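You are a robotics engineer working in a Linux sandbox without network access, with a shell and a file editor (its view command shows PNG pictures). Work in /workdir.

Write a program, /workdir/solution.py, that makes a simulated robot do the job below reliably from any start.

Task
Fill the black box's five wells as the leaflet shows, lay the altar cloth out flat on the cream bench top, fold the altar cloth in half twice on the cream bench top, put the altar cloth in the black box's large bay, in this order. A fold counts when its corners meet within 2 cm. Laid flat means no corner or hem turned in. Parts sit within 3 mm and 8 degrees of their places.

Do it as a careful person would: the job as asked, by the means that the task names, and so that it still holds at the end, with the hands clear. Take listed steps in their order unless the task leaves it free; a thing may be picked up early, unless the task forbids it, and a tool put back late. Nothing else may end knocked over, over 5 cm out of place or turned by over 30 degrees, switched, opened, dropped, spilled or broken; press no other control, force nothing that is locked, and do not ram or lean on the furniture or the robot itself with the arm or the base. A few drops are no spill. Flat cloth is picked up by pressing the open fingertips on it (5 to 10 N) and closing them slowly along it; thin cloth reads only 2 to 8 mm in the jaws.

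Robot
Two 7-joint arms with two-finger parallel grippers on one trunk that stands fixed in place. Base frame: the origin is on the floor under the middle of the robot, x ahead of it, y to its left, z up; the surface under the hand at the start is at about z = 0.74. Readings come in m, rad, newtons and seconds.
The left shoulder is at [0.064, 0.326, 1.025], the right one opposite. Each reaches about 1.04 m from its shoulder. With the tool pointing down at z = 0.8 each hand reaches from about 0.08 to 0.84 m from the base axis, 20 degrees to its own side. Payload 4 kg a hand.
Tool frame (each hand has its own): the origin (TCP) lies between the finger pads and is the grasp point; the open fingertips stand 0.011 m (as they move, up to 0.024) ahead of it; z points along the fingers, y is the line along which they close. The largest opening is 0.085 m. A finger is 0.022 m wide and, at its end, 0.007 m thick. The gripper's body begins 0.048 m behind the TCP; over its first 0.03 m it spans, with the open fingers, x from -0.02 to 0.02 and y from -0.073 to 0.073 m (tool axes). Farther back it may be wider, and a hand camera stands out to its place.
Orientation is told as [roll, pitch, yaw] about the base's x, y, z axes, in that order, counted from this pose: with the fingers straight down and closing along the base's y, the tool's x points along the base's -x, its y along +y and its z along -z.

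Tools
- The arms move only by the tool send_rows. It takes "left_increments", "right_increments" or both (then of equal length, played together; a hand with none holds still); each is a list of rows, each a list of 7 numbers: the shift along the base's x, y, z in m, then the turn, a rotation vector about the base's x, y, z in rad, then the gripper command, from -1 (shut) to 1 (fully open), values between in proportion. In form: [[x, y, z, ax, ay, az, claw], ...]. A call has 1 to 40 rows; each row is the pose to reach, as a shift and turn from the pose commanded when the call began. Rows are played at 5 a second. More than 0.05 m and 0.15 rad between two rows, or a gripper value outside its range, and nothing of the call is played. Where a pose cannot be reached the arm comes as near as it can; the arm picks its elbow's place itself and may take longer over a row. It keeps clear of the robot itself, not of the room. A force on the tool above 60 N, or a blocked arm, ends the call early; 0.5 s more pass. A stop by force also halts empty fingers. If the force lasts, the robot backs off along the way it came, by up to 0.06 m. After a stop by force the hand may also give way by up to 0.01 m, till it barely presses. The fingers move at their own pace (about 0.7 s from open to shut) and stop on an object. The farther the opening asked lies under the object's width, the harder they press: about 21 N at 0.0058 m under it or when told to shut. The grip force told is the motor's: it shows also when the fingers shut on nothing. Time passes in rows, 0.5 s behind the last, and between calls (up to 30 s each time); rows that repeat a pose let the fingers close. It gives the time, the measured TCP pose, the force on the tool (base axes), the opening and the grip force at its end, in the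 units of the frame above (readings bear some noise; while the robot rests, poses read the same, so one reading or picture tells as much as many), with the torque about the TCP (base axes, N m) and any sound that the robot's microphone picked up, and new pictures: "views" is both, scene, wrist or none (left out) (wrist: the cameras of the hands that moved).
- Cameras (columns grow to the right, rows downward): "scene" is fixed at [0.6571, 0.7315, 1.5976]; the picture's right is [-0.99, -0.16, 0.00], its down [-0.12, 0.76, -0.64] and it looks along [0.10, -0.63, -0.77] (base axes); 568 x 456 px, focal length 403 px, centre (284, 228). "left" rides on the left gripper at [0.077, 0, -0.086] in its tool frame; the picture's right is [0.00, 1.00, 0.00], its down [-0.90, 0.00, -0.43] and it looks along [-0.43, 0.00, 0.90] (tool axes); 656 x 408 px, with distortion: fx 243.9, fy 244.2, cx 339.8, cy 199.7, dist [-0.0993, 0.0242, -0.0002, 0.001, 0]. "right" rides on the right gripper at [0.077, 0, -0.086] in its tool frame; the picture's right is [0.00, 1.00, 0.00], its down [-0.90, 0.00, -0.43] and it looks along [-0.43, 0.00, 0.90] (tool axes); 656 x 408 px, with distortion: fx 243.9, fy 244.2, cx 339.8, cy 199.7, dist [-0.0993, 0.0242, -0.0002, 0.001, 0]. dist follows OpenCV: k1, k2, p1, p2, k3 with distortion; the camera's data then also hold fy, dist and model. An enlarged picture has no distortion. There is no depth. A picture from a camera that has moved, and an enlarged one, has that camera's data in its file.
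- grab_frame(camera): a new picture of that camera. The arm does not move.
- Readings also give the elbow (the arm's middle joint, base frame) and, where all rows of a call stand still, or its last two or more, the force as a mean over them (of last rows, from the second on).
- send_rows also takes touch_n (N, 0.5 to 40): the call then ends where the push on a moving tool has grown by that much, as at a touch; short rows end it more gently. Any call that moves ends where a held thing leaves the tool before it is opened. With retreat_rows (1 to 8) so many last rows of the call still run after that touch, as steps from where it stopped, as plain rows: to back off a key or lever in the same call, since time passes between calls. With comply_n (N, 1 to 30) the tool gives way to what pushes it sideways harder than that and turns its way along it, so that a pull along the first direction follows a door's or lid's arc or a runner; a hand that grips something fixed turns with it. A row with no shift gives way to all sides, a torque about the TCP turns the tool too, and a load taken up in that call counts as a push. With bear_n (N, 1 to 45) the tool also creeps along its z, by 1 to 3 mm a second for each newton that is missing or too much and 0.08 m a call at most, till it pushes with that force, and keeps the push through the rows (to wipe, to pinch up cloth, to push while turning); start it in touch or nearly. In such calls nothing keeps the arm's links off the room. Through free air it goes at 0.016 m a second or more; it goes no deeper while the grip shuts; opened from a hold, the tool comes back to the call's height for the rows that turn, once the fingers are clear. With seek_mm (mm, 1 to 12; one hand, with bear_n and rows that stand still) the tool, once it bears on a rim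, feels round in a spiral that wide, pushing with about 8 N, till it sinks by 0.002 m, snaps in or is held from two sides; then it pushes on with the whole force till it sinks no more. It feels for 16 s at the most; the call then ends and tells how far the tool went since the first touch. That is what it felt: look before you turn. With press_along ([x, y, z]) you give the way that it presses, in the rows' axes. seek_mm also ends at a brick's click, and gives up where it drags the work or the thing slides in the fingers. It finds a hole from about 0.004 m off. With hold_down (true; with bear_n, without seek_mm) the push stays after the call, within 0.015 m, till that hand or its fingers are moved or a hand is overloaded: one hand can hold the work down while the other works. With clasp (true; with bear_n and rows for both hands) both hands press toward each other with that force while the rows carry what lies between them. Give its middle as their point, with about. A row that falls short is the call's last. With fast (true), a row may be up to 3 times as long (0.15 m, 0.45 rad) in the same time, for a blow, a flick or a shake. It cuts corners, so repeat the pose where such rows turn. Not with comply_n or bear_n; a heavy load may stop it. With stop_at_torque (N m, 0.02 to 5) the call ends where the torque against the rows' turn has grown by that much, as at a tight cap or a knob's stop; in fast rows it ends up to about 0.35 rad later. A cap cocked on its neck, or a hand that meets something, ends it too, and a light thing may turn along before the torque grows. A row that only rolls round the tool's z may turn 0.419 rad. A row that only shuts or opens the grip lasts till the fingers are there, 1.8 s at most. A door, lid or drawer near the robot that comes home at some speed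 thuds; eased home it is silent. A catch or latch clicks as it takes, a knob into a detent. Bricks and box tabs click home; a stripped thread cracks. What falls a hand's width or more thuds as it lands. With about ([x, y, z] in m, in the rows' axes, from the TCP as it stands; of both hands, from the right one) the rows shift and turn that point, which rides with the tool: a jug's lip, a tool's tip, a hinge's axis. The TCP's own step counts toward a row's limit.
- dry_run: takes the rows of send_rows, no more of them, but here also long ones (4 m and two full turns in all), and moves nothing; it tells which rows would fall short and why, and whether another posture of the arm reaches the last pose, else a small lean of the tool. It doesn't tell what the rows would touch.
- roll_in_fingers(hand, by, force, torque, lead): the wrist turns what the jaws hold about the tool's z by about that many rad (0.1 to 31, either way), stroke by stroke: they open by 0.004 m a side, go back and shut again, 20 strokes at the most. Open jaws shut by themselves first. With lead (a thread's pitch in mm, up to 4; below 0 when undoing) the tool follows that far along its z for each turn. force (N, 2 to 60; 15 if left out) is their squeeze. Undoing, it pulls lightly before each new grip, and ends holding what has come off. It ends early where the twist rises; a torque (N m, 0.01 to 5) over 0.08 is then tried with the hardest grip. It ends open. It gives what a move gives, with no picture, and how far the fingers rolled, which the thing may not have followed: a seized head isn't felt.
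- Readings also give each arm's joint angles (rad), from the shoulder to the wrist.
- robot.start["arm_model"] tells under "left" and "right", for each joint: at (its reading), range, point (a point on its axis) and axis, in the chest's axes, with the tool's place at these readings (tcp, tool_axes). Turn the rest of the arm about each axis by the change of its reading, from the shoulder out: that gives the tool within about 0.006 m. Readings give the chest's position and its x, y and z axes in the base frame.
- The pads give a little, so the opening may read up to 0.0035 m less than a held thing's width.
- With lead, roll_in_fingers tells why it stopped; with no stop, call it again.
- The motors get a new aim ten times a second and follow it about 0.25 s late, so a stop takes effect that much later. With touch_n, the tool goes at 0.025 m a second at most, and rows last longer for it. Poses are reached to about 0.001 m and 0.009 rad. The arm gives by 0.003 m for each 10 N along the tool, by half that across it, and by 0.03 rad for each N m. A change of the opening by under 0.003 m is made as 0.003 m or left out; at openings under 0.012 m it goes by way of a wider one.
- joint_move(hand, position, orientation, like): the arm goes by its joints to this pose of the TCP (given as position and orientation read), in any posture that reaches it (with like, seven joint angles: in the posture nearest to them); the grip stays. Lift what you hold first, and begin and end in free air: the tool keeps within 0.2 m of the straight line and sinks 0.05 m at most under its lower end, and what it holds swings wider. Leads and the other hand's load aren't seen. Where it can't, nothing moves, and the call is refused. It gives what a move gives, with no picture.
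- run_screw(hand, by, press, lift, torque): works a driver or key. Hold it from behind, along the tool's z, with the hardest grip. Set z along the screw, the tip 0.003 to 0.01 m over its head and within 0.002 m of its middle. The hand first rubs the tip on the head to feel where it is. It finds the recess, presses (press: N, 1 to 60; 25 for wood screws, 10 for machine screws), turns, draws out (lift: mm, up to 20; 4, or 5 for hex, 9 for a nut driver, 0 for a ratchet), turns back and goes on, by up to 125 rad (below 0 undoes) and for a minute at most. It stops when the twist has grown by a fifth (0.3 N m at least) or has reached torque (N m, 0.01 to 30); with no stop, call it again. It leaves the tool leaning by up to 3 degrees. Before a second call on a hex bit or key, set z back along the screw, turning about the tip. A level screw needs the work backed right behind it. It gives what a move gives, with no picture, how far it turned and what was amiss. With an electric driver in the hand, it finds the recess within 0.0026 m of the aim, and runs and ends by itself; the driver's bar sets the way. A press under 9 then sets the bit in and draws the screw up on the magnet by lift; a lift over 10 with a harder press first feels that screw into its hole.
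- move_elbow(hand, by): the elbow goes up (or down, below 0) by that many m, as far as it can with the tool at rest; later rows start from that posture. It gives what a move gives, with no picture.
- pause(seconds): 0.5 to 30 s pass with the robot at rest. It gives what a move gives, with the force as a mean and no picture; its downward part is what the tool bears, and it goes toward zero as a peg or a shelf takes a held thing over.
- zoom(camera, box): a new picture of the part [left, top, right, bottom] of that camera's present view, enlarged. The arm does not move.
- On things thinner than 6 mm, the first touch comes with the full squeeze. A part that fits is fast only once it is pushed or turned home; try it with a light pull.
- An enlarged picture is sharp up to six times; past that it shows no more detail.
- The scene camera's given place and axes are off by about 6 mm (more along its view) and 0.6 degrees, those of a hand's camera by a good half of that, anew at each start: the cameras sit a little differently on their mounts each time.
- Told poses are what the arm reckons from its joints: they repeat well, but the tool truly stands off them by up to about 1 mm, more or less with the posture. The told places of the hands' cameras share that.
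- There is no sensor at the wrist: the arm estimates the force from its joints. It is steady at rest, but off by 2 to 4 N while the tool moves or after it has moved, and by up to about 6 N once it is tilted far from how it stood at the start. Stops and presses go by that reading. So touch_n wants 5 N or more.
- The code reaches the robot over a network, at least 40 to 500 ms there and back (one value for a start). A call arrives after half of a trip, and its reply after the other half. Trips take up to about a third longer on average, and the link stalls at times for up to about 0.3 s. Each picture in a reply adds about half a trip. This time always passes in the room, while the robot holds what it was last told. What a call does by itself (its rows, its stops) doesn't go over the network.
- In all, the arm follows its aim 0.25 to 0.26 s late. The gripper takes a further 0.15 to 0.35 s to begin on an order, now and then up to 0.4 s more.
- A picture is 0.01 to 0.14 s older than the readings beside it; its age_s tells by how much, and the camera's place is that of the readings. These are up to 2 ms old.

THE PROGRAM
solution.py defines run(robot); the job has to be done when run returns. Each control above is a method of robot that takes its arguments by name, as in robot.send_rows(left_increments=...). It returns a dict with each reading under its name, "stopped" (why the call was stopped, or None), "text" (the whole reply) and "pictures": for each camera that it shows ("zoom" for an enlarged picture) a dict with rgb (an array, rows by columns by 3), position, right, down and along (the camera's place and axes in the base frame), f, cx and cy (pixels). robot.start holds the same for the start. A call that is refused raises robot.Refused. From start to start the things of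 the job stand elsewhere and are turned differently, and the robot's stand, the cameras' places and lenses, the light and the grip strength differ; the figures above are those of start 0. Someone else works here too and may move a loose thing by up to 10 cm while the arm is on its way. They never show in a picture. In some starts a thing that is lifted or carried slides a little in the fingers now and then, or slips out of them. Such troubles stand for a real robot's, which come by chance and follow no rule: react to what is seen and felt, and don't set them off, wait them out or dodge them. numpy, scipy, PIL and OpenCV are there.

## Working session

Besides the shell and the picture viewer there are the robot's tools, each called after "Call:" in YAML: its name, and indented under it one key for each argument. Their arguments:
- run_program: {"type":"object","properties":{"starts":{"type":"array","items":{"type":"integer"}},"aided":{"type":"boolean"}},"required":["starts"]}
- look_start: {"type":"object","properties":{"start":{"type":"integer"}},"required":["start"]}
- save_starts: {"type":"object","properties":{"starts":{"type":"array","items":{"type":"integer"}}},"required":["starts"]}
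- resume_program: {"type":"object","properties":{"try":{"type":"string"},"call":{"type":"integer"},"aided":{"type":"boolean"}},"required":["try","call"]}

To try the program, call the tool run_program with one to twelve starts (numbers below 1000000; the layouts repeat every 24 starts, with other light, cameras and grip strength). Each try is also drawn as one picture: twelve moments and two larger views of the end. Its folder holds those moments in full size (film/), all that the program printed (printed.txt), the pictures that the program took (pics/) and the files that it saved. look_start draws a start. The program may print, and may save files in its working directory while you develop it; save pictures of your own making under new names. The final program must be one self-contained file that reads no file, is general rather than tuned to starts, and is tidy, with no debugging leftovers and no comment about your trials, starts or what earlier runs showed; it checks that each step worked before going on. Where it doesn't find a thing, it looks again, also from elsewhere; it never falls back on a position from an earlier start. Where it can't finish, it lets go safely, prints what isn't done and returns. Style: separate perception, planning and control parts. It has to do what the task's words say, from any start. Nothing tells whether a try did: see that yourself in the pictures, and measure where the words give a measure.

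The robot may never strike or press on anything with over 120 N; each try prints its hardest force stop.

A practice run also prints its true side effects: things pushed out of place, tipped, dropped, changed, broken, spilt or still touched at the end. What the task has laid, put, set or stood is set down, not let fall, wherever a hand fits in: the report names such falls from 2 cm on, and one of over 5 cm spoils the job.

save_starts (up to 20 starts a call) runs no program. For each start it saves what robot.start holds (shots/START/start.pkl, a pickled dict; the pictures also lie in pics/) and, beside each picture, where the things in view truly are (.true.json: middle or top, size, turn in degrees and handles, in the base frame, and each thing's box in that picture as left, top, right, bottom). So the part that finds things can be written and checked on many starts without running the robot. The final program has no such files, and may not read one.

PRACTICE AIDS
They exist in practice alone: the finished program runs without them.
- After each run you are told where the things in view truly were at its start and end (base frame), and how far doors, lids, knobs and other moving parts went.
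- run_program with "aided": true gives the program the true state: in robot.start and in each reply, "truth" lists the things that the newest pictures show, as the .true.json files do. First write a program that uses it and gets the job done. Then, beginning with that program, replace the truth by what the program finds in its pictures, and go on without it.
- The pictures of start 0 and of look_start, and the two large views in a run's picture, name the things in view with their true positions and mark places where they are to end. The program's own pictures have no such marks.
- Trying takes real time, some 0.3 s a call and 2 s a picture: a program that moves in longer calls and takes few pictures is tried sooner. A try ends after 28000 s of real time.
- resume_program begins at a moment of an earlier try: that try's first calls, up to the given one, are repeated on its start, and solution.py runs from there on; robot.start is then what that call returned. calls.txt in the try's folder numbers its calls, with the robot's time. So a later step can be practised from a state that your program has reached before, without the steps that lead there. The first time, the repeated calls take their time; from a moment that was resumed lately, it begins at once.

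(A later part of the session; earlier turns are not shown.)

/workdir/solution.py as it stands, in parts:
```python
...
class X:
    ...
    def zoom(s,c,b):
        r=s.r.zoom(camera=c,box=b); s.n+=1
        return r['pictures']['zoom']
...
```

View /workdir/tmp/a.png

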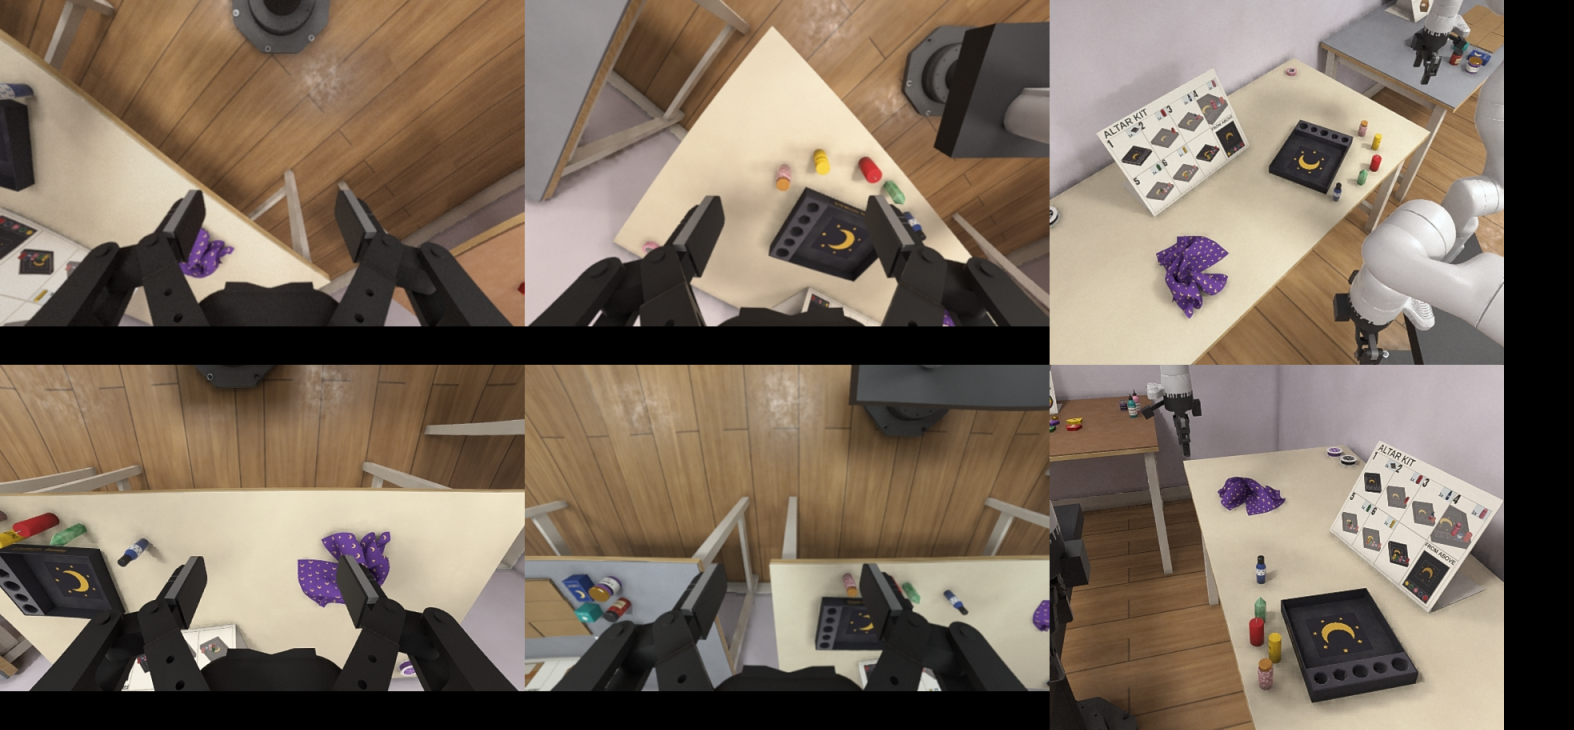

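```bash
cd /workdir; mkdir -p src; cat > src/a_head.py <<'E'
"""Altar kit: fill the five wells, lay the cloth flat, fold it twice and put it in the bay."""
import itertools
from dataclasses import dataclass

import cv2
import numpy as np
from scipy.optimize import least_squares
from scipy.spatial.transform import Rotation

PI = np.pi
UP = np.array([0.0, 0.0, 1.0])
HANDS = ("left", "right")
BENCH_Z = 0.74


class Failed(Exception):
    """A step cannot be finished."""


# ======================================================================================
# Geometry
# ======================================================================================

def turn(vector):
    return Rotation.from_rotvec(vector).as_matrix()


def heading(angle):
    return np.array([np.cos(angle), np.sin(angle), 0.0])


def bearing(vector):
    return float(np.arctan2(vector[1], vector[0]))


def wrap(angle, period=2 * PI):
    return (angle + period / 2) % period - period / 2


def unit(vector):
    return np.asarray(vector, float) / np.linalg.norm(vector)


def at_height(point, z):
    return np.array([point[0], point[1], z])


def span(a, b):
    """Horizontal distance."""
    return float(np.hypot(a[0] - b[0], a[1] - b[1]))


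TOOL_DOWN = np.diag([-1.0, 1.0, -1.0])


def tool(facing, lean=0.0, side=0.0):
    """Tool axes with the camera on the side `facing`. The fingers swing from straight down
    toward that side by `lean`, and then about the level facing axis toward its left by `side`."""
    return turn(UP * facing) @ turn([side, 0, 0]) @ turn([0, -lean, 0]) @ turn(UP * PI) @ TOOL_DOWN


def swing_and_facing(axes):
    """Split tool axes into the least swing from straight down and the facing before it."""
    normal = np.cross(-UP, axes[:, 2])
    size = np.linalg.norm(normal)
    swing = normal / size * np.arctan2(size, -axes[2, 2]) if size > 1e-9 else np.zeros(3)
    return swing, bearing(turn(-swing) @ axes[:, 0])

E
cat > src/c_control.py <<'E'
# ======================================================================================
# Control: the arms
# ======================================================================================

FULL_OPEN = 0.085


@dataclass
class Step:
    """A waypoint of one hand. What is None stays as it is."""
    at: object = None
    axes: object = None
    opening: object = None
    rows: int = 1


class Arms:
    """Moves the hands through absolute poses and keeps the latest readings."""

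    def __init__(self, robot):
        self.robot = robot
        self.reading = robot.start
        self.asked = {hand: FULL_OPEN if self.opening(hand) > 0.08 else 0.0 if self.opening(hand) < 0.01
                      else self.opening(hand) for hand in HANDS}

    def place(self, hand):
        return np.array(self.reading[hand + "_position"], float)

    def axes(self, hand):
        return Rotation.from_euler("xyz", self.reading[hand + "_orientation"]).as_matrix() @ TOOL_DOWN

    def opening(self, hand):
        return self.reading[hand + "_opening"]

    def force(self, hand):
        return np.array(self.reading[hand + "_contact_force"], float)

    def _poses(self, paths, speed, spin):
        """One pose for each row and hand. The hands pass their waypoints together, and each
        wrist turns the way that stays clear of its last joint's end."""
        now, poses = {}, {hand: [] for hand in paths}
        for hand in paths:
            swing, facing = swing_and_facing(self.axes(hand))
            now[hand] = np.r_[self.place(hand), swing, free_facing(hand, self.place(hand), self.axes(hand), facing),
                              self.asked[hand]]
        for steps in itertools.zip_longest(*paths.values(), fillvalue=Step()):
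            goal, count = {}, 1
            for hand, step in zip(paths, steps):
                new = now[hand].copy()
                if step.at is not None:
                    new[:3] = step.at
                if step.axes is not None:
                    new[3:6], facing = swing_and_facing(step.axes)
                    new[6] = free_facing(hand, new[:3], step.axes, facing)
                if step.opening is not None:
                    new[7] = step.opening
                change = new - now[hand]
                angle = np.linalg.norm(change[3:6] + UP * change[6]) * (1 + 0.4 * np.linalg.norm(new[3:6]))
                count = max(count, step.rows, int(np.ceil(np.linalg.norm(change[:3]) / speed - 1e-6)),
                            int(np.ceil(angle / spin - 1e-6)))
                goal[hand] = new
            for hand in paths:
                for state in np.linspace(now[hand], goal[hand], count + 1)[1:]:
                    poses[hand].append((state[:3], turn(state[3:6]) @ tool(state[6]), state[7]))
            now = goal
        return poses

    @staticmethod
    def _rows(poses, place, axes):
        return [[*map(float, at - place), *map(float, Rotation.from_matrix(to @ axes.T).as_rotvec()),
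                 float(np.clip(2 * opening / FULL_OPEN - 1, -1, 1))] for at, to, opening in poses]

    def move(self, paths, speed=0.048, spin=0.14, **options):
        """Play the waypoints {hand: [Step]}. True if nothing stopped the call or fell short."""
        poses = self._poses(paths, speed, spin)
        base = {hand: (self.place(hand), self.axes(hand)) for hand in paths}
        total = len(next(iter(poses.values())))
        for first in range(0, total, 40):
            part = {hand: poses[hand][first:first + 40] for hand in paths}
            rows = {hand + "_increments": self._rows(part[hand], *base[hand]) for hand in paths}
            self.reading = self.robot.send_rows(**rows, **options)
            if self.reading["stopped"] or "out of reach" in self.reading["text"]:
                log("stop", self.reading["stopped"], [l for l in self.reading["text"].split("\n") if "reach" in l])  # DEV
                return False
            for hand in paths:
                base[hand], self.asked[hand] = part[hand][-1][:2], part[hand][-1][2]
        return True

    def go(self, hand, *steps, **options):
        return self.move({hand: list(steps)}, **options)

    def settle(self, hand, at, axes):
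        """Take out what is left between the measured pose and the wanted one."""
        for _ in range(2):
            slant = np.linalg.norm(Rotation.from_matrix(axes @ self.axes(hand).T).as_rotvec())
            if np.linalg.norm(self.place(hand) - at) > 0.0004 or slant > 0.006:
                self.go(hand, Step(at, axes))

    def reset_posture(self, hand, at, axes):
        """Go by the joints into the elbow-up posture with the wrist mid-range."""
        angles = Rotation.from_matrix(axes @ TOOL_DOWN).as_euler("xyz")
        self.reading = self.robot.joint_move(hand=hand, position=list(map(float, at)),
                                             orientation=list(map(float, angles)), like=easy_posture(hand, at))

    def wait(self, seconds):
        self.reading = self.robot.pause(seconds=seconds)

E
cat > src/b_reach.py <<'E'
# ======================================================================================
# Planning: reach
# ======================================================================================

SHOULDER = {"left": np.array([0.06, 0.33, 1.025]), "right": np.array([0.06, -0.33, 1.025])}
OUTWARD = {"left": 1.0, "right": -1.0}
WRIST_TO_TCP = 0.3095
ARM_LENGTH = 0.733


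def spare_reach(hand, at, axes):
    """How much farther the wrist could go from the shoulder."""
    return ARM_LENGTH - np.linalg.norm(at - WRIST_TO_TCP * axes[:, 2] - SHOULDER[hand])


def forearm_bearing(hand, at, axes):
    wrist = at - WRIST_TO_TCP * axes[:, 2] - SHOULDER[hand]
    return bearing(wrist + 0.05 * heading(0.0)) - 0.25 * OUTWARD[hand]


def free_facing(hand, at, axes, facing):
    """The same facing, counted within the last joint's range."""
    middle = forearm_bearing(hand, at, axes)
    return middle + wrap(facing - middle)


def easy_posture(hand, at):
    inward = -OUTWARD[hand] * bearing(at - SHOULDER[hand])
    return [inward - 0.4, 0.6, -0.6, 1.4, 0.3, 1.5, -0.4]

E
cat > src/z_dev.py <<'E'
import time as _time, pickle as _pickle
_T0=_time.time(); _ARMS=[None]
def log(*a):
    t=_ARMS[0].reading['time_s'] if _ARMS[0] else 0
    print('[%5.1f]'%t,*[np.round(x,4).tolist() if isinstance(x,(np.ndarray,float)) else x for x in a],flush=True)
E
cat > dev/e30.py <<'E'
def run(robot):
    A=Arms(robot); _ARMS[0]=A
    def info(h): log(h,A.place(h),A.reading[h+'_joint angles'],A.reading[h+'_elbow'])
    A.reset_posture('left',np.array([0.5,0.3,1.03]),tool(0,0.5)); info('left')
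    A.reset_posture('right',np.array([0.5,-0.3,1.03]),tool(0,0.5)); info('right')
    r=robot.grab_frame(camera='right'); robot.grab_frame(camera='left')
    T={t['name']:t for t in r['truth']}; b=np.array(T['altar kit box']['centre'])
    def cam_at(c,ax): return c-ax@np.array([0.077,0,-0.086])
    def view(target,facing,dist,lean=0.445,box=None):
        ax=tool(facing,lean); along=ax@np.array([-0.4307,0,0.9025]); down=ax@np.array([-0.9025,0,-0.4307])
        c=target-unit(along-0.28*down)*dist
        A.go('right',Step(cam_at(c,ax),ax)); info('right'); robot.grab_frame(camera='right')
        if box: robot.zoom(camera='right',box=box)
    f=at_height(b,0.76)
    view(f,0,0.29,box=[200,20,480,230]); view(f,1.2,0.29); view(f,-1.2,0.29); view(f,0,0.3,0.9)
    w=f+[0,-0.105,0]
    view(w,PI/2,0.23,box=[200,80,480,190]); 
    for n in('votive candle','moon oil bottle','rose salt jar','jade point','incense tube'):
        view(np.array(T[n]['centre']),0,0.22,1.0,box=[270,80,410,180])
    view(np.array([0.97,-0.07,0.87]),0.3,0.35,1.4,box=[170,20,510,230])
E
cat src/a_head.py src/b_reach.py src/c_control.py src/z_dev.py dev/e30.py > solution.py
```

```text
(no output)
```

Call:
run_program:
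  starts: [9]
  aided: true

```text
start 9: the program ran to its end; ended at 58 s after 34 calls; force stops 0; side effects: none; picture: runs/035_start9/film.png
truly, at the start (base frame, m): altar kit box middle [0.701, -0.363, 0.757], turned -89.0 degrees; votive candle middle [0.539, -0.362, 0.769], turned -97.0 degrees; moon oil bottle middle [0.569, -0.167, 0.779], turned -83.0 degrees; rose salt jar middle [0.67, -0.577, 0.771], turned -113.0 degrees; jade point middle [0.536, -0.31, 0.776], turned -61.0 degrees; incense tube middle [0.542, -0.476, 0.772], turned -73.0 degrees; altar cloth middle [0.677, 0.299, 0.761], its own corners [[0.578, 0.373, 0.742], [0.596, 0.225, 0.741], [0.648, 0.178, 0.741], [0.799, 0.33, 0.741]], 33% lying open; cream bench top top [0.85, 0.0, 0.74], turned 180.0 degrees; black box's large bay top [0.701, -0.337, 0.744], turned -179.0 degrees
truly, at the end (base frame, m): altar kit box middle [0.701, -0.363, 0.757], turned -89.0 degrees; votive candle middle [0.539, -0.362, 0.769], turned -97.0 degrees; moon oil bottle middle [0.569, -0.167, 0.779], turned -83.0 degrees; rose salt jar middle [0.67, -0.577, 0.771], turned -113.0 degrees; jade point middle [0.536, -0.31, 0.776], turned -61.0 degrees; altar cloth middle [0.677, 0.299, 0.761], its own corners [[0.578, 0.373, 0.742], [0.596, 0.225, 0.741], [0.648, 0.178, 0.741], [0.799, 0.33, 0.741]], 33% lying open; cream bench top top [0.85, 0.0, 0.74], turned 180.0 degrees; black box's large bay top [0.701, -0.337, 0.744], turned -179.0 degrees; leaflet middle [0.984, -0.05, 0.873], turned -98.0 degrees
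 [0.074, -0.3371, 1.4452]
[ 19.1] right [0.591, -0.363, 0.9277] [-0.155, 0.4, -0.087, 1.883, -0.021, 0.421, 0.101] [0.22, -0.3612, 1.4132]
[ 22.7] right [0.6603, -0.466, 0.9295] [-0.698, 0.911, -0.614, 1.047, 0.031, 1.243, 1.489] [0.309, -0.5469, 1.286]
[ 28.1] right [0.6611, -0.2601, 0.9281] [0.539, 0.792, 0.41, 1.194, 0.171, 1.147, -1.522] [0.3219, -0.1801, 1.3192]
[ 35.6] stop None ['right hand out of reach, approached as far as the arm can: row 15 (row 15: joint 4 at its end (1 is at the shoulder); short by 0.006 m and 0.035 rad)']
[ 35.6] right [0.5259, -0.3605, 0.8721] [-0.939, 1.288, -1.504, 2.531, 2.349, 1.41, -1.799] [0.2891, -0.661, 1.148]
[ 40.8] stop None ['right hand out of reach, approached as far as the arm can: row 16 (row 16: joint 4 at its end (1 is at the shoulder); short by 0.007 m and 0.035 rad)']
[ 40.8] right [0.6969, -0.5564, 0.8702] [-0.531, 1.414, -1.492, 0.066, 1.063, 1.878, 1.901] [0.4121, -0.5501, 1.0971]
[ 45.9] stop None ['right hand out of reach, approached as far as the arm can: row 15 (row 15: joint 4 at its end (1 is at the shoulder); short by 0.013 m and 0.052 rad)']
[ 45.9] right [0.4789, -0.4107, 0.8229] [-1.302, 1.457, -1.515, 2.529, 2.286, 1.141, -1.061] [0.1601, -0.7349, 1.079]
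[ 47.4] stop None ['right hand out of reach, approached as far as the arm can: row 1 (row 1: joint 4 at its end (1 is at the shoulder); short by 0.039 m and 0.07 rad)']
[ 47.4] right [0.4794, -0.4087, 0.8228] [-1.293, 1.456, -1.515, 2.529, 2.286, 1.148, -1.068] [0.1641, -0.734, 1.0799]
[ 49.9] right [0.5385, -0.5769, 0.8077] [-1.66, 1.719, -1.459, 2.215, 2.449, 0.777, -0.864] [0.012, -0.7439, 0.969]
[ 52.0] stop None ['right hand out of reach, approached as far as the arm can: row 3 (row 3: joint 4 at its end (1 is at the shoulder); short by 0.023 m and 0.0 rad)']
[ 52.0] right [0.4919, -0.4823, 0.8096] [-1.553, 1.89, -1.515, 2.532, 2.63, 1.215, -1.019] [0.055, -0.7321, 0.899]
[ 53.5] stop None ['right hand out of reach, approached as far as the arm can: row 1 (row 1: joint 4 at its end (1 is at the shoulder); short by 0.039 m and 0.0 rad)']
[ 53.5] right [0.4907, -0.4833, 0.8097] [-1.559, 1.888, -1.515, 2.534, 2.627, 1.213, -1.018] [0.054, -0.732, 0.9001]
[ 57.3] stop None ['right hand out of reach, approached as far as the arm can: row 9 (row 9: joint 2, 5 at its end (1 is at the shoulder); short by 0.047 m and 0.07 rad)']
[ 57.3] right [0.6981, -0.1847, 0.8894] [-0.553, 2.197, -1.932, 2.131, 3.058, 1.283, -0.853] [0.3459, -0.5229, 0.7831]
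```

```bash
cd /workdir; cat src/a_head.py src/b_reach.py src/c_control.py src/z_dev.py; cat dev/e30.py; ls runs/035_start9 runs/035_start9/pics; nproc
```

```text
"""Altar kit: fill the five wells, lay the cloth flat, fold it twice and put it in the bay."""
import itertools
from dataclasses import dataclass

import cv2
import numpy as np
from scipy.optimize import least_squares
from scipy.spatial.transform import Rotation

PI = np.pi
UP = np.array([0.0, 0.0, 1.0])
HANDS = ("left", "right")
BENCH_Z = 0.74


class Failed(Exception):
    """A step cannot be finished."""


# ======================================================================================
# Geometry
# ======================================================================================

def turn(vector):
    return Rotation.from_rotvec(vector).as_matrix()


def heading(angle):
    return np.array([np.cos(angle), np.sin(angle), 0.0])


def bearing(vector):
    return float(np.arctan2(vector[1], vector[0]))


def wrap(angle, period=2 * PI):
    return (angle + period / 2) % period - period / 2


def unit(vector):
    return np.asarray(vector, float) / np.linalg.norm(vector)


def at_height(point, z):
    return np.array([point[0], point[1], z])


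def span(a, b):
    """Horizontal distance."""
    return float(np.hypot(a[0] - b[0], a[1] - b[1]))


TOOL_DOWN = np.diag([-1.0, 1.0, -1.0])


def tool(facing, lean=0.0, side=0.0):
    """Tool axes with the camera on the side `facing`. The fingers swing from straight down
    toward that side by `lean`, and then about the level facing axis toward its left by `side`."""
    return turn(UP * facing) @ turn([side, 0, 0]) @ turn([0, -lean, 0]) @ turn(UP * PI) @ TOOL_DOWN


def swing_and_facing(axes):
    """Split tool axes into the least swing from straight down and the facing before it."""
    normal = np.cross(-UP, axes[:, 2])
    size = np.linalg.norm(normal)
    swing = normal / size * np.arctan2(size, -axes[2, 2]) if size > 1e-9 else np.zeros(3)
    return swing, bearing(turn(-swing) @ axes[:, 0])

# ======================================================================================
# Planning: reach
# ======================================================================================

SHOULDER = {"left": np.array([0.06, 0.33, 1.025]), "right": np.array([0.06, -0.33, 1.025])}
OUTWARD = {"left": 1.0, "right": -1.0}
WRIST_TO_TCP = 0.3095
ARM_LENGTH = 0.733


def spare_reach(hand, at, axes):
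    """How much farther the wrist could go from the shoulder."""
    return ARM_LENGTH - np.linalg.norm(at - WRIST_TO_TCP * axes[:, 2] - SHOULDER[hand])


def forearm_bearing(hand, at, axes):
    wrist = at - WRIST_TO_TCP * axes[:, 2] - SHOULDER[hand]
    return bearing(wrist + 0.05 * heading(0.0)) - 0.25 * OUTWARD[hand]


def free_facing(hand, at, axes, facing):
    """The same facing, counted within the last joint's range."""
    middle = forearm_bearing(hand, at, axes)
    return middle + wrap(facing - middle)


def easy_posture(hand, at):
    inward = -OUTWARD[hand] * bearing(at - SHOULDER[hand])
    return [inward - 0.4, 0.6, -0.6, 1.4, 0.3, 1.5, -0.4]

# ======================================================================================
# Control: the arms
# ======================================================================================

FULL_OPEN = 0.085


@dataclass
class Step:
    """A waypoint of one hand. What is None stays as it is."""
    at: object = None
    axes: object = None
    opening: object = None
    rows: int = 1


class Arms:
    """Moves the hands through absolute poses and keeps the latest readings."""

    def __init__(self, robot):
        self.robot = robot
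        self.reading = robot.start
        self.asked = {hand: FULL_OPEN if self.opening(hand) > 0.08 else 0.0 if self.opening(hand) < 0.01
                      else self.opening(hand) for hand in HANDS}

    def place(self, hand):
        return np.array(self.reading[hand + "_position"], float)

    def axes(self, hand):
        return Rotation.from_euler("xyz", self.reading[hand + "_orientation"]).as_matrix() @ TOOL_DOWN

    def opening(self, hand):
        return self.reading[hand + "_opening"]

    def force(self, hand):
        return np.array(self.reading[hand + "_contact_force"], float)

    def _poses(self, paths, speed, spin):
        """One pose for each row and hand. The hands pass their waypoints together, and each
        wrist turns the way that stays clear of its last joint's end."""
        now, poses = {}, {hand: [] for hand in paths}
        for hand in paths:
            swing, facing = swing_and_facing(self.axes(hand))
            now[hand] = np.r_[self.place(hand), swing, free_facing(hand, self.place(hand), self.axes(hand), facing),
                              self.asked[hand]]
        for steps in itertools.zip_longest(*paths.values(), fillvalue=Step()):
            goal, count = {}, 1
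            for hand, step in zip(paths, steps):
                new = now[hand].copy()
                if step.at is not None:
                    new[:3] = step.at
                if step.axes is not None:
                    new[3:6], facing = swing_and_facing(step.axes)
                    new[6] = free_facing(hand, new[:3], step.axes, facing)
                if step.opening is not None:
                    new[7] = step.opening
                change = new - now[hand]
                angle = np.linalg.norm(change[3:6] + UP * change[6]) * (1 + 0.4 * np.linalg.norm(new[3:6]))
                count = max(count, step.rows, int(np.ceil(np.linalg.norm(change[:3]) / speed - 1e-6)),
                            int(np.ceil(angle / spin - 1e-6)))
                goal[hand] = new
            for hand in paths:
                for state in np.linspace(now[hand], goal[hand], count + 1)[1:]:
                    poses[hand].append((state[:3], turn(state[3:6]) @ tool(state[6]), state[7]))
            now = goal
        return poses

    @staticmethod
    def _rows(poses, place, axes):
        return [[*map(float, at - place), *map(float, Rotation.from_matrix(to @ axes.T).as_rotvec()),
                 float(np.clip(2 * opening / FULL_OPEN - 1, -1, 1))] for at, to, opening in poses]

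    def move(self, paths, speed=0.048, spin=0.14, **options):
        """Play the waypoints {hand: [Step]}. True if nothing stopped the call or fell short."""
        poses = self._poses(paths, speed, spin)
        base = {hand: (self.place(hand), self.axes(hand)) for hand in paths}
        total = len(next(iter(poses.values())))
        for first in range(0, total, 40):
            part = {hand: poses[hand][first:first + 40] for hand in paths}
            rows = {hand + "_increments": self._rows(part[hand], *base[hand]) for hand in paths}
            self.reading = self.robot.send_rows(**rows, **options)
            if self.reading["stopped"] or "out of reach" in self.reading["text"]:
                log("stop", self.reading["stopped"], [l for l in self.reading["text"].split("\n") if "reach" in l])  # DEV
                return False
            for hand in paths:
                base[hand], self.asked[hand] = part[hand][-1][:2], part[hand][-1][2]
        return True

    def go(self, hand, *steps, **options):
        return self.move({hand: list(steps)}, **options)

    def settle(self, hand, at, axes):
        """Take out what is left between the measured pose and the wanted one."""
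        for _ in range(2):
            slant = np.linalg.norm(Rotation.from_matrix(axes @ self.axes(hand).T).as_rotvec())
            if np.linalg.norm(self.place(hand) - at) > 0.0004 or slant > 0.006:
                self.go(hand, Step(at, axes))

    def reset_posture(self, hand, at, axes):
        """Go by the joints into the elbow-up posture with the wrist mid-range."""
        angles = Rotation.from_matrix(axes @ TOOL_DOWN).as_euler("xyz")
        self.reading = self.robot.joint_move(hand=hand, position=list(map(float, at)),
                                             orientation=list(map(float, angles)), like=easy_posture(hand, at))

    def wait(self, seconds):
        self.reading = self.robot.pause(seconds=seconds)

import time as _time, pickle as _pickle
_T0=_time.time(); _ARMS=[None]
def log(*a):
    t=_ARMS[0].reading['time_s'] if _ARMS[0] else 0
    print('[%5.1f]'%t,*[np.round(x,4).tolist() if isinstance(x,(np.ndarray,float)) else x for x in a],flush=True)
def run(robot):
    A=Arms(robot); _ARMS[0]=A
    def info(h): log(h,A.place(h),A.reading[h+'_joint angles'],A.reading[h+'_elbow'])
    A.reset_posture('left',np.array([0.5,0.3,1.03]),tool(0,0.5)); info('left')
    A.reset_posture('right',np.array([0.5,-0.3,1.03]),tool(0,0.5)); info('right')
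    r=robot.grab_frame(camera='right'); robot.grab_frame(camera='left')
    T={t['name']:t for t in r['truth']}; b=np.array(T['altar kit box']['centre'])
    def cam_at(c,ax): return c-ax@np.array([0.077,0,-0.086])
    def view(target,facing,dist,lean=0.445,box=None):
        ax=tool(facing,lean); along=ax@np.array([-0.4307,0,0.9025]); down=ax@np.array([-0.9025,0,-0.4307])
        c=target-unit(along-0.28*down)*dist
        A.go('right',Step(cam_at(c,ax),ax)); info('right'); robot.grab_frame(camera='right')
        if box: robot.zoom(camera='right',box=box)
    f=at_height(b,0.76)
    view(f,0,0.29,box=[200,20,480,230]); view(f,1.2,0.29); view(f,-1.2,0.29); view(f,0,0.3,0.9)
    w=f+[0,-0.105,0]
    view(w,PI/2,0.23,box=[200,80,480,190]); 
    for n in('votive candle','moon oil bottle','rose salt jar','jade point','incense tube'):
        view(np.array(T[n]['centre']),0,0.22,1.0,box=[270,80,410,180])
    view(np.array([0.97,-0.07,0.87]),0.3,0.35,1.4,box=[170,20,510,230])
runs/035_start9:
calls.txt
film
film.png
pics
printed.txt
solution.py

runs/035_start9/pics:
000_left.json
000_left.png
000_right.json
000_right.png
000_scene.json
000_scene.png
005_right.json
005_right.png
006_left.json
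006_left.png
008_right.json
008_right.png
009_zoom.json
009_zoom.png
012_right.json
012_right.png
015_right.json
015_right.png
018_right.json
018_right.png
021_right.json
021_right.png
022_zoom.json
022_zoom.png
025_right.json
025_right.png
026_zoom.json
026_zoom.png
028_right.json
028_right.png
029_zoom.json
029_zoom.png
031_right.json
031_right.png
032_zoom.json
032_zoom.png
035_right.json
035_right.png
036_zoom.json
036_zoom.png
038_right.json
038_right.png
039_zoom.json
039_zoom.png
042_right.json
042_right.png
043_zoom.json
043_zoom.png
2
```

```bash
cd /workdir; cat dev/x0.py; cat dev/mont.py; ls dev shots/9 shots/9/pics; cat shots/9/pics/*scene*.true.json | head -150
```

```text
import numpy as np, cv2, pickle, time
from scipy.spatial.transform import Rotation as Rot
R0=np.diag([-1.,1,-1])
def rot(v): return Rot.from_rotvec(v).as_matrix()
def tool(yaw=0,lean=0,head=0):
    "yaw about z; then lean so that the fingers point toward heading head"
    return rot(lean*np.array([np.sin(head),-np.cos(head),0]))@rot([0,0,yaw])@R0
class X:
    def __init__(s,robot):
        s.r=robot; s.last=robot.start; s.g={h:robot.start[h+'_opening']/0.0425-1 for h in('left','right')}
        s.g={h:(1 if v>0.95 else -1 if v<-0.7 else v) for h,v in s.g.items()}
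        s.n=0
    def pose(s,h):
        return np.array(s.last[h+'_position']),Rot.from_euler('xyz',s.last[h+'_orientation']).as_matrix()@R0
    def rows(s,h,way,n=None,v=0.04,w=0.12):
        p0,R_0=s.pose(h); out=[]; p,R,g=p0,R_0,s.g[h]
        for wp in way:
            p1=p if wp[0] is None else np.array(wp[0],float); R1=R if len(wp)<2 or wp[1] is None else wp[1]; g1=g if len(wp)<3 or wp[2] is None else wp[2]
            rv=Rot.from_matrix(R1@R.T).as_rotvec()
            k=wp[3] if len(wp)>3 else max(1,int(np.ceil(max(np.linalg.norm(p1-p)/v,np.linalg.norm(rv)/w))))
            for i in range(1,k+1):
                t=i/k
                out.append(list(p+(p1-p)*t-p0)+list(Rot.from_matrix(rot(rv*t)@R@R_0.T).as_rotvec())+[g+(g1-g)*t])
            p,R,g=p1,R1,g1
        return out
    def go(s,left=None,right=None,v=0.04,w=0.12,say=True,**kw):
        a={}
        if left: a['left']=s.rows('left',left,v=v,w=w)
        if right: a['right']=s.rows('right',right,v=v,w=w)
        n=max(len(r) for r in a.values()); P0={h:s.pose(h)[0] for h in a}
        for h in a:
            a[h]+= [a[h][-1]]*(n-len(a[h])); s.g[h]=a[h][-1][6]
        t=time.time()
        s.last=s.r.send_rows(**{h+'_increments':[[float(x) for x in r] for r in a[h]] for h in a},**kw); s.n+=1
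        if say: s.say(list(a))
        if not any(k in kw for k in('touch_n','bear_n')):
            err={h:np.linalg.norm(s.pose(h)[0]-P0[h]-a[h][-1][:3]) for h in a}
            if s.last['stopped'] or max(err.values())>0.0095: print('  !!',s.n,s.last['stopped'],{h:round(v,3) for h,v in err.items()},[l for l in s.last['text'].split('\n') if 'short' in l or 'clear' in l][:2])
        return s.last
    def say(s,hs):
        L=s.last
        print('#%d t=%.1f'%(s.n,L['time_s']),'stop:',L['stopped'],*['| %s p%s o%s F%s op%.4f ff%.0f'%(h[0],L[h+'_position'],L[h+'_orientation'],L[h+'_contact_force'],L[h+'_opening'],L[h+'_finger_force']) for h in hs])
    def pic(s,c):
        r=s.r.grab_frame(camera=c); s.n+=1
        if 'truth' in r: s.truth={t['name']:t for t in r['truth']}
        return r['pictures'][c]
    def zoom(s,c,b):
        r=s.r.zoom(camera=c,box=b); s.n+=1
        return r['pictures']['zoom']
    def cloth(s):
        s.pic('scene'); t=s.truth.get('altar cloth'); print('   cloth',t and {k:t[k] for k in t if k in('own_corners','lies_open','top_z')}); return t and np.array(t['own_corners'])
PI=np.pi
def G(w): return w/0.0425-1
def flip(x):
    x.go(left=[(None,tool(1.5)),(None,tool(PI))],right=[(None,tool(-1.5)),(None,tool(PI))],w=0.14,say=False)
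def pinch(x,h,p,R,w=0.03,f=7,n=8):
    x.go(**{h:[([p[0],p[1],0.80],R,G(w)),([p[0],p[1],0.775],)]},say=False)
    x.go(**{h:[([p[0],p[1],0.745],None,None,6)]},touch_n=5)
    x.go(**{h:[(None,None,None,1),(None,None,-1,n),(None,None,None,2)]},bear_n=f)
def corners(x):
    for t in x.last.get('truth',[]):
        if t['name']=='altar cloth': return np.array(t['own_corners']),t['lies_open']
    return None,None
def pinch(x,h,p,R,w=0.03,f=7,n=2,say=False):
    x.go(**{h:[([p[0],p[1],0.80],R,G(w)),([p[0],p[1],0.774],)]},say=False)
    x.go(**{h:[([p[0],p[1],0.755],None,None,3)]},touch_n=5,say=False); z=x.last[h+'_position'][2]; t=x.last['time_s']
    x.go(**{h:[(None,None,None,1),(None,None,-1,n),(None,None,None,1)]},bear_n=f,say=False)
    print('pinch',h,'w',w,'touch z',z,'then',x.last[h+'_position'],'op',x.last[h+'_opening'],x.last[h+'_finger_force'],'dt %.1f'%(x.last['time_s']-t))
def show(x,tag=''):
    c,o=corners(x)
    print(tag,'open',o,' '.join('(%.3f %.3f %.3f)'%tuple(p) for p in c),'sides',np.round([np.linalg.norm(c[i]-c[(i+1)%4]) for i in range(4)],3)); return c
def put(x,h,p,w=0.04,R=None):
    x.go(**{h:[([p[0],p[1],0.769],R)]},say=False,v=0.025)
    x.go(**{h:[(None,None,G(w),1),(None,None,None,1),([p[0],p[1],0.83],)]},say=False)
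def dirv(a): return np.array([np.cos(a),np.sin(a),0])
def ang(v): return np.arctan2(v[1],v[0])
def arc(p,q,H,n=10,z0=0.768,z1=0.775):
    out=[]
    for i in range(1,n+1):
        t=PI*i/n; s=(1-np.cos(t))/2
        r=p+(q-p)*s; out.append([r[0],r[1],z0+(z1-z0)*s+H*np.sin(t)])
    return out
def pinch2(x,P,R,w=0.04,f=7,n=2):
    x.go(**{h:[([P[h][0],P[h][1],0.82],R[h],G(w)),([P[h][0],P[h][1],0.774],)] for h in P},say=False)
    for h in P:
        x.go(**{h:[([P[h][0],P[h][1],0.755],None,None,3)]},touch_n=5,say=False); z=x.last[h+'_position'][2]; t=x.last['time_s']
        x.go(**{h:[(None,None,None,1),(None,None,-1,n),(None,None,None,1)]},bear_n=f,say=False)
        print('pinch',h,'w',w,'touch z',z,'then',x.last[h+'_position'],'op',x.last[h+'_opening'],x.last[h+'_finger_force'],'dt %.1f'%(x.last['time_s']-t))
        x.go(**{h:[(x.pose(h)[0]+[0,0,0.008],)]},say=False)
def grab(x,h,i,R,w=0.04,f=7,n=3,k=0.035,tries=3,toward=None):
    for _ in range(tries):
        c,_o=corners(x); ctr=c.mean(0) if toward is None else toward
        p=c[i]+(ctr-c[i])/np.linalg.norm(ctr-c[i])*k
        x.go(**{h:[([p[0],p[1],0.80],R,G(w)),([p[0],p[1],0.774],)]},say=False)
        x.go(**{h:[([p[0],p[1],0.755],None,None,3)]},touch_n=5,say=False); z=x.last[h+'_position'][2]; t=x.last['time_s']
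        x.go(**{h:[(None,None,None,1),(None,None,-1,n),(None,None,None,1)]},bear_n=f,say=False)
        print('pinch',h,'w',w,'touch z',z,'then',x.last[h+'_position'],'op',x.last[h+'_opening'],x.last[h+'_finger_force'],'dt %.1f'%(x.last['time_s']-t))
        x.go(**{h:[(x.pose(h)[0]+[0,0,0.01],)]},say=False); show(x,'  ')
        if x.last[h+'_opening']>0.001: return True
        x.go(**{h:[(x.pose(h)[0]+[0,0,0.02],None,G(w))]},say=False)
def project(pic,P):
    d=np.array(P)-pic['position']; z=d@pic['along']
    return np.array([pic['cx']+pic['f']*(d@pic['right'])/z,pic['cy']+pic['f']*(d@pic['down'])/z])
def camof(x,h):
    p,R=x.pose(h)
    return dict(position=p+R@[0.077,0,-0.086],right=R@[0,1,0],down=R@[-0.9025,0,-0.4307],along=R@[-0.4307,0,0.9025],f=243.9,cx=339.8,cy=199.7)
def peek(x,h,P,half=55):
    u,v=project(camof(x,h),P); u=np.clip(u,half+1,655-half); v=np.clip(v,half*0.62+1,407-half*0.62)
    return x.zoom(h,[int(u-half),int(v-half*0.62),int(u+half),int(v+half*0.62)])
def unit(v): v=np.array(v,float); v[2]=0; return v/np.linalg.norm(v)
def grabp(x,h,p,R,w=0.04,f=7,n=3,up=0.006):
    x.go(**{h:[([p[0],p[1],0.79],R,G(w)),([p[0],p[1],0.774],)]},say=False)
    x.go(**{h:[([p[0],p[1],0.755],None,None,3)]},touch_n=5,say=False); z=x.last[h+'_position'][2]; t=x.last['time_s']
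    x.go(**{h:[(None,None,None,1),(None,None,-1,n),(None,None,None,1)]},bear_n=f,say=False)
    x.go(**{h:[(x.pose(h)[0]+[0,0,up],None,None,3)]},say=False)
    print('pinch',h,'touch z',z,'op',x.last[h+'_opening'],x.last[h+'_finger_force'],'dt %.1f'%(x.last['time_s']-t))
def rel(x,h,i,d,e):
    c,_=corners(x); r=c[i]-x.pose(h)[0]; return '%s corner-tcp d %.3f e %.3f z %.3f'%(h,r@d,r@e,r[2])
def pin(x,h,p,R,w=0.04,f=9,n=4,up=0.008):
    x.go(**{h:[([p[0],p[1],0.79],R,G(w)),([p[0],p[1],0.773],)]},say=False)
    x.go(**{h:[([p[0],p[1],0.755],None,None,3)]},touch_n=6,say=False)
    x.go(**{h:[(None,None,None,4),(None,None,-1,n),(None,None,None,1)]},bear_n=f,say=False)
    x.go(**{h:[(x.pose(h)[0]+[0,0,up],None,None,2),(None,None,None,2)]},say=False)
    print('pin',h,x.last[h+'_opening'],x.last[h+'_finger_force'])
    return x.last[h+'_opening']>0.0006
def pinc(x,h,idx,d,e,R,w=0.04,o=-0.004,side=0.02,**k):
    for _ in range(3):
        c,_o=corners(x); q=idx(c) if callable(idx) else c[idx]
        if pin(x,h,q+d*(o+w/2)+e*side,R,w,**k): return True
        x.go(**{h:[(x.pose(h)[0]+[0,0,0.015],None,G(w))]},say=False)
def pull(x,h,i,t,k=0.03,hi=0.80):
    for _ in range(3):
        c,_o=corners(x); ctr=c.mean(0); b=unit(ctr-c[i]); a=ang(b); p=c[i]+b*k
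        head=a if np.cos(a)>0 else a+PI
        head=(head+PI)%(2*PI)-PI
        if p[0]>0.76: head=np.clip(head,-0.6,0.6)
        R=tool(PI+head,0.5 if p[0]>0.76 or t[0]>0.76 else 0.25,head)
        if pin(x,h,p,R,0.045): break
        x.go(**{h:[(x.pose(h)[0]+[0,0,0.015],None,G(0.045))]},say=False)
    c,_o=corners(x); q=x.pose(h)[0]; t=q+(np.array(t)-c[i])*[1,1,0]
    x.go(**{h:[([(t[0]+q[0])/2,(t[1]+q[1])/2,hi],),([t[0],t[1],0.78],),([t[0],t[1],0.770],),(None,None,G(0.045),1),([t[0],t[1],0.81],)]},v=0.025,say=False)
    show(x,'pull%d'%i)
def tipoff(l): return 0.022*np.sin(l)-0.011*np.cos(l)
def laypath(m,t,n=14):
    return [m+(t-m)*np.array([1-np.cos(s),1-np.cos(s),np.sin(s)])*0.5+(t-m)*0.5*s/(PI/2) for s in np.linspace(0,PI/2,n)[1:]]
def gaps(c): return 'gaps '+' '.join('%d%d:%.3f'%(i,j,np.linalg.norm(c[i]-c[j])) for i in range(4) for j in range(i+1,4) if np.linalg.norm(c[i]-c[j])<0.1)
def purple(rgb):
    r,g,b=[rgb[...,i].astype(float) for i in range(3)]
    return ((b>g*1.35+4)&(r>g*1.1)&(b>25)).astype(np.uint8)
def ray(pic,u,v):
    K=np.array([[pic['f'],0,pic['cx']],[0,pic.get('fy',pic['f']),pic['cy']],[0,0,1]])
    a,b=cv2.undistortPoints(np.array([[[u,v]]],float),K,np.array(pic.get('dist',[0,0,0,0,0]),float))[0,0]
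    r=a*np.array(pic['right'])+b*np.array(pic['down'])+np.array(pic['along']); return r/np.linalg.norm(r)
def ridge_end(x,h,L=0.147):
    pic=x.pic(h); m=cv2.morphologyEx(purple(pic['rgb']),cv2.MORPH_OPEN,np.ones((3,3)))
    n,lab,st,_=cv2.connectedComponentsWithStats(m); m=lab==1+st[1:,4].argmax()
    v,u=np.nonzero(m[:,280:400]); u=u+280; top=v.min(); uu=u[v<top+8].mean()
    o=np.array(pic['position']); r=ray(pic,uu,top); p,R=x.pose(h); g=p+R@[0,0,0.008]
    b=(g-o)@r; t=b+np.sqrt(max(0,L*L-((g-o)@(g-o)-b*b)))
    return g,o+t*r
import sys,cv2,glob,numpy as np,os
# mont.py run cols scale pattern...
run=sorted(glob.glob('runs/%s*'%sys.argv[1]))[-1] if sys.argv[1]!='last' else sorted(glob.glob('runs/*'))[-1]
cols=int(sys.argv[2]); sc=float(sys.argv[3])
fs=[]
for p in sys.argv[4:]: fs+=sorted(glob.glob(run+'/'+p+'.png'))
ims=[]
for f in fs:
    im=cv2.resize(cv2.imread(f),None,fx=sc,fy=sc,interpolation=cv2.INTER_AREA if sc<1 else cv2.INTER_CUBIC); cv2.putText(im,os.path.basename(f)[:-4],(3,14),0,0.45,(0,0,255),1); ims.append(im)
H=max(i.shape[0] for i in ims);W=max(i.shape[1] for i in ims)
rows=(len(ims)+cols-1)//cols
out=np.zeros((rows*H,cols*W,3),np.uint8)
for k,i in enumerate(ims): out[k//cols*H:k//cols*H+i.shape[0],k%cols*W:k%cols*W+i.shape[1]]=i
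cv2.imwrite('tmp/a.png',out); print(run,len(fs),out.shape)
dev:
an.py
e1.py
e10.py
e11.py
e12.py
e13.py
e14.py
e15.py
e16.py
e17.py
e18.py
e19.py
e2.py
e20.py
e21.py
e22.py
e23.py
e24.py
e25.py
e26.py
e3.py
e30.py
e4.py
e5.py
e6.py
e7.py
e8.py
e9.py
mont.py
sheet.py
x0.py

shots/9:
pics
start.pkl

shots/9/pics:
000_left.json
000_left.png
000_left.true.json
000_right.json
000_right.png
000_right.true.json
000_scene.json
000_scene.png
000_scene.true.json
{"time_s": 0.0, "things": [{"name": "altar kit box", "centre": [0.701, -0.363, 0.757], "size": [0.266, 0.214, 0.034], "yaw": -89.0, "tilt": 0, "foot_top_z": [0.74, 0.774], "box": [383, 123, 454, 215]}, {"name": "votive candle", "centre": [0.539, -0.362, 0.769], "size": [0.032, 0.032, 0.058], "yaw": -97.0, "tilt": 0, "foot_top_z": [0.74, 0.798], "box": [446, 168, 464, 197]}, {"name": "moon oil bottle", "centre": [0.569, -0.167, 0.779], "size": [0.026, 0.026, 0.078], "yaw": -83.0, "tilt": 0, "foot_top_z": [0.74, 0.818], "box": [393, 209, 409, 244]}, {"name": "rose salt jar", "centre": [0.67, -0.577, 0.771], "size": [0.03, 0.03, 0.062], "yaw": -113.0, "tilt": 0, "foot_top_z": [0.74, 0.802], "box": [430, 103, 446, 130]}, {"name": "jade point", "centre": [0.536, -0.31, 0.776], "size": [0.024, 0.028, 0.072], "yaw": -61.0, "tilt": 0, "foot_top_z": [0.74, 0.812], "box": [437, 181, 455, 210]}, {"name": "incense tube", "centre": [0.542, -0.476, 0.772], "size": [0.026, 0.026, 0.065], "yaw": -73.0, "tilt": 0, "foot_top_z": [0.74, 0.805], "box": [464, 140, 482, 169]}, {"name": "altar cloth", "centre": [0.677, 0.299, 0.761], "corners": [[0.596, 0.225, 0.741], [0.775, 0.223, 0.741], [0.799, 0.33, 0.741], [0.578, 0.373, 0.742]], "top_z": 0.812, "own_corners": [[0.578, 0.373, 0.742], [0.596, 0.225, 0.741], [0.648, 0.178, 0.741], [0.799, 0.33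, 0.741]], "lies_open": 0.33, "box": [142, 320, 276, 455]}, {"name": "cream bench top", "top": [0.85, 0.0, 0.74], "size": [0.7, 1.38], "yaw": 180.0}, {"name": "black box's large bay", "top": [0.701, -0.337, 0.744], "size": [0.204, 0.204], "yaw": -179.0}]}
```

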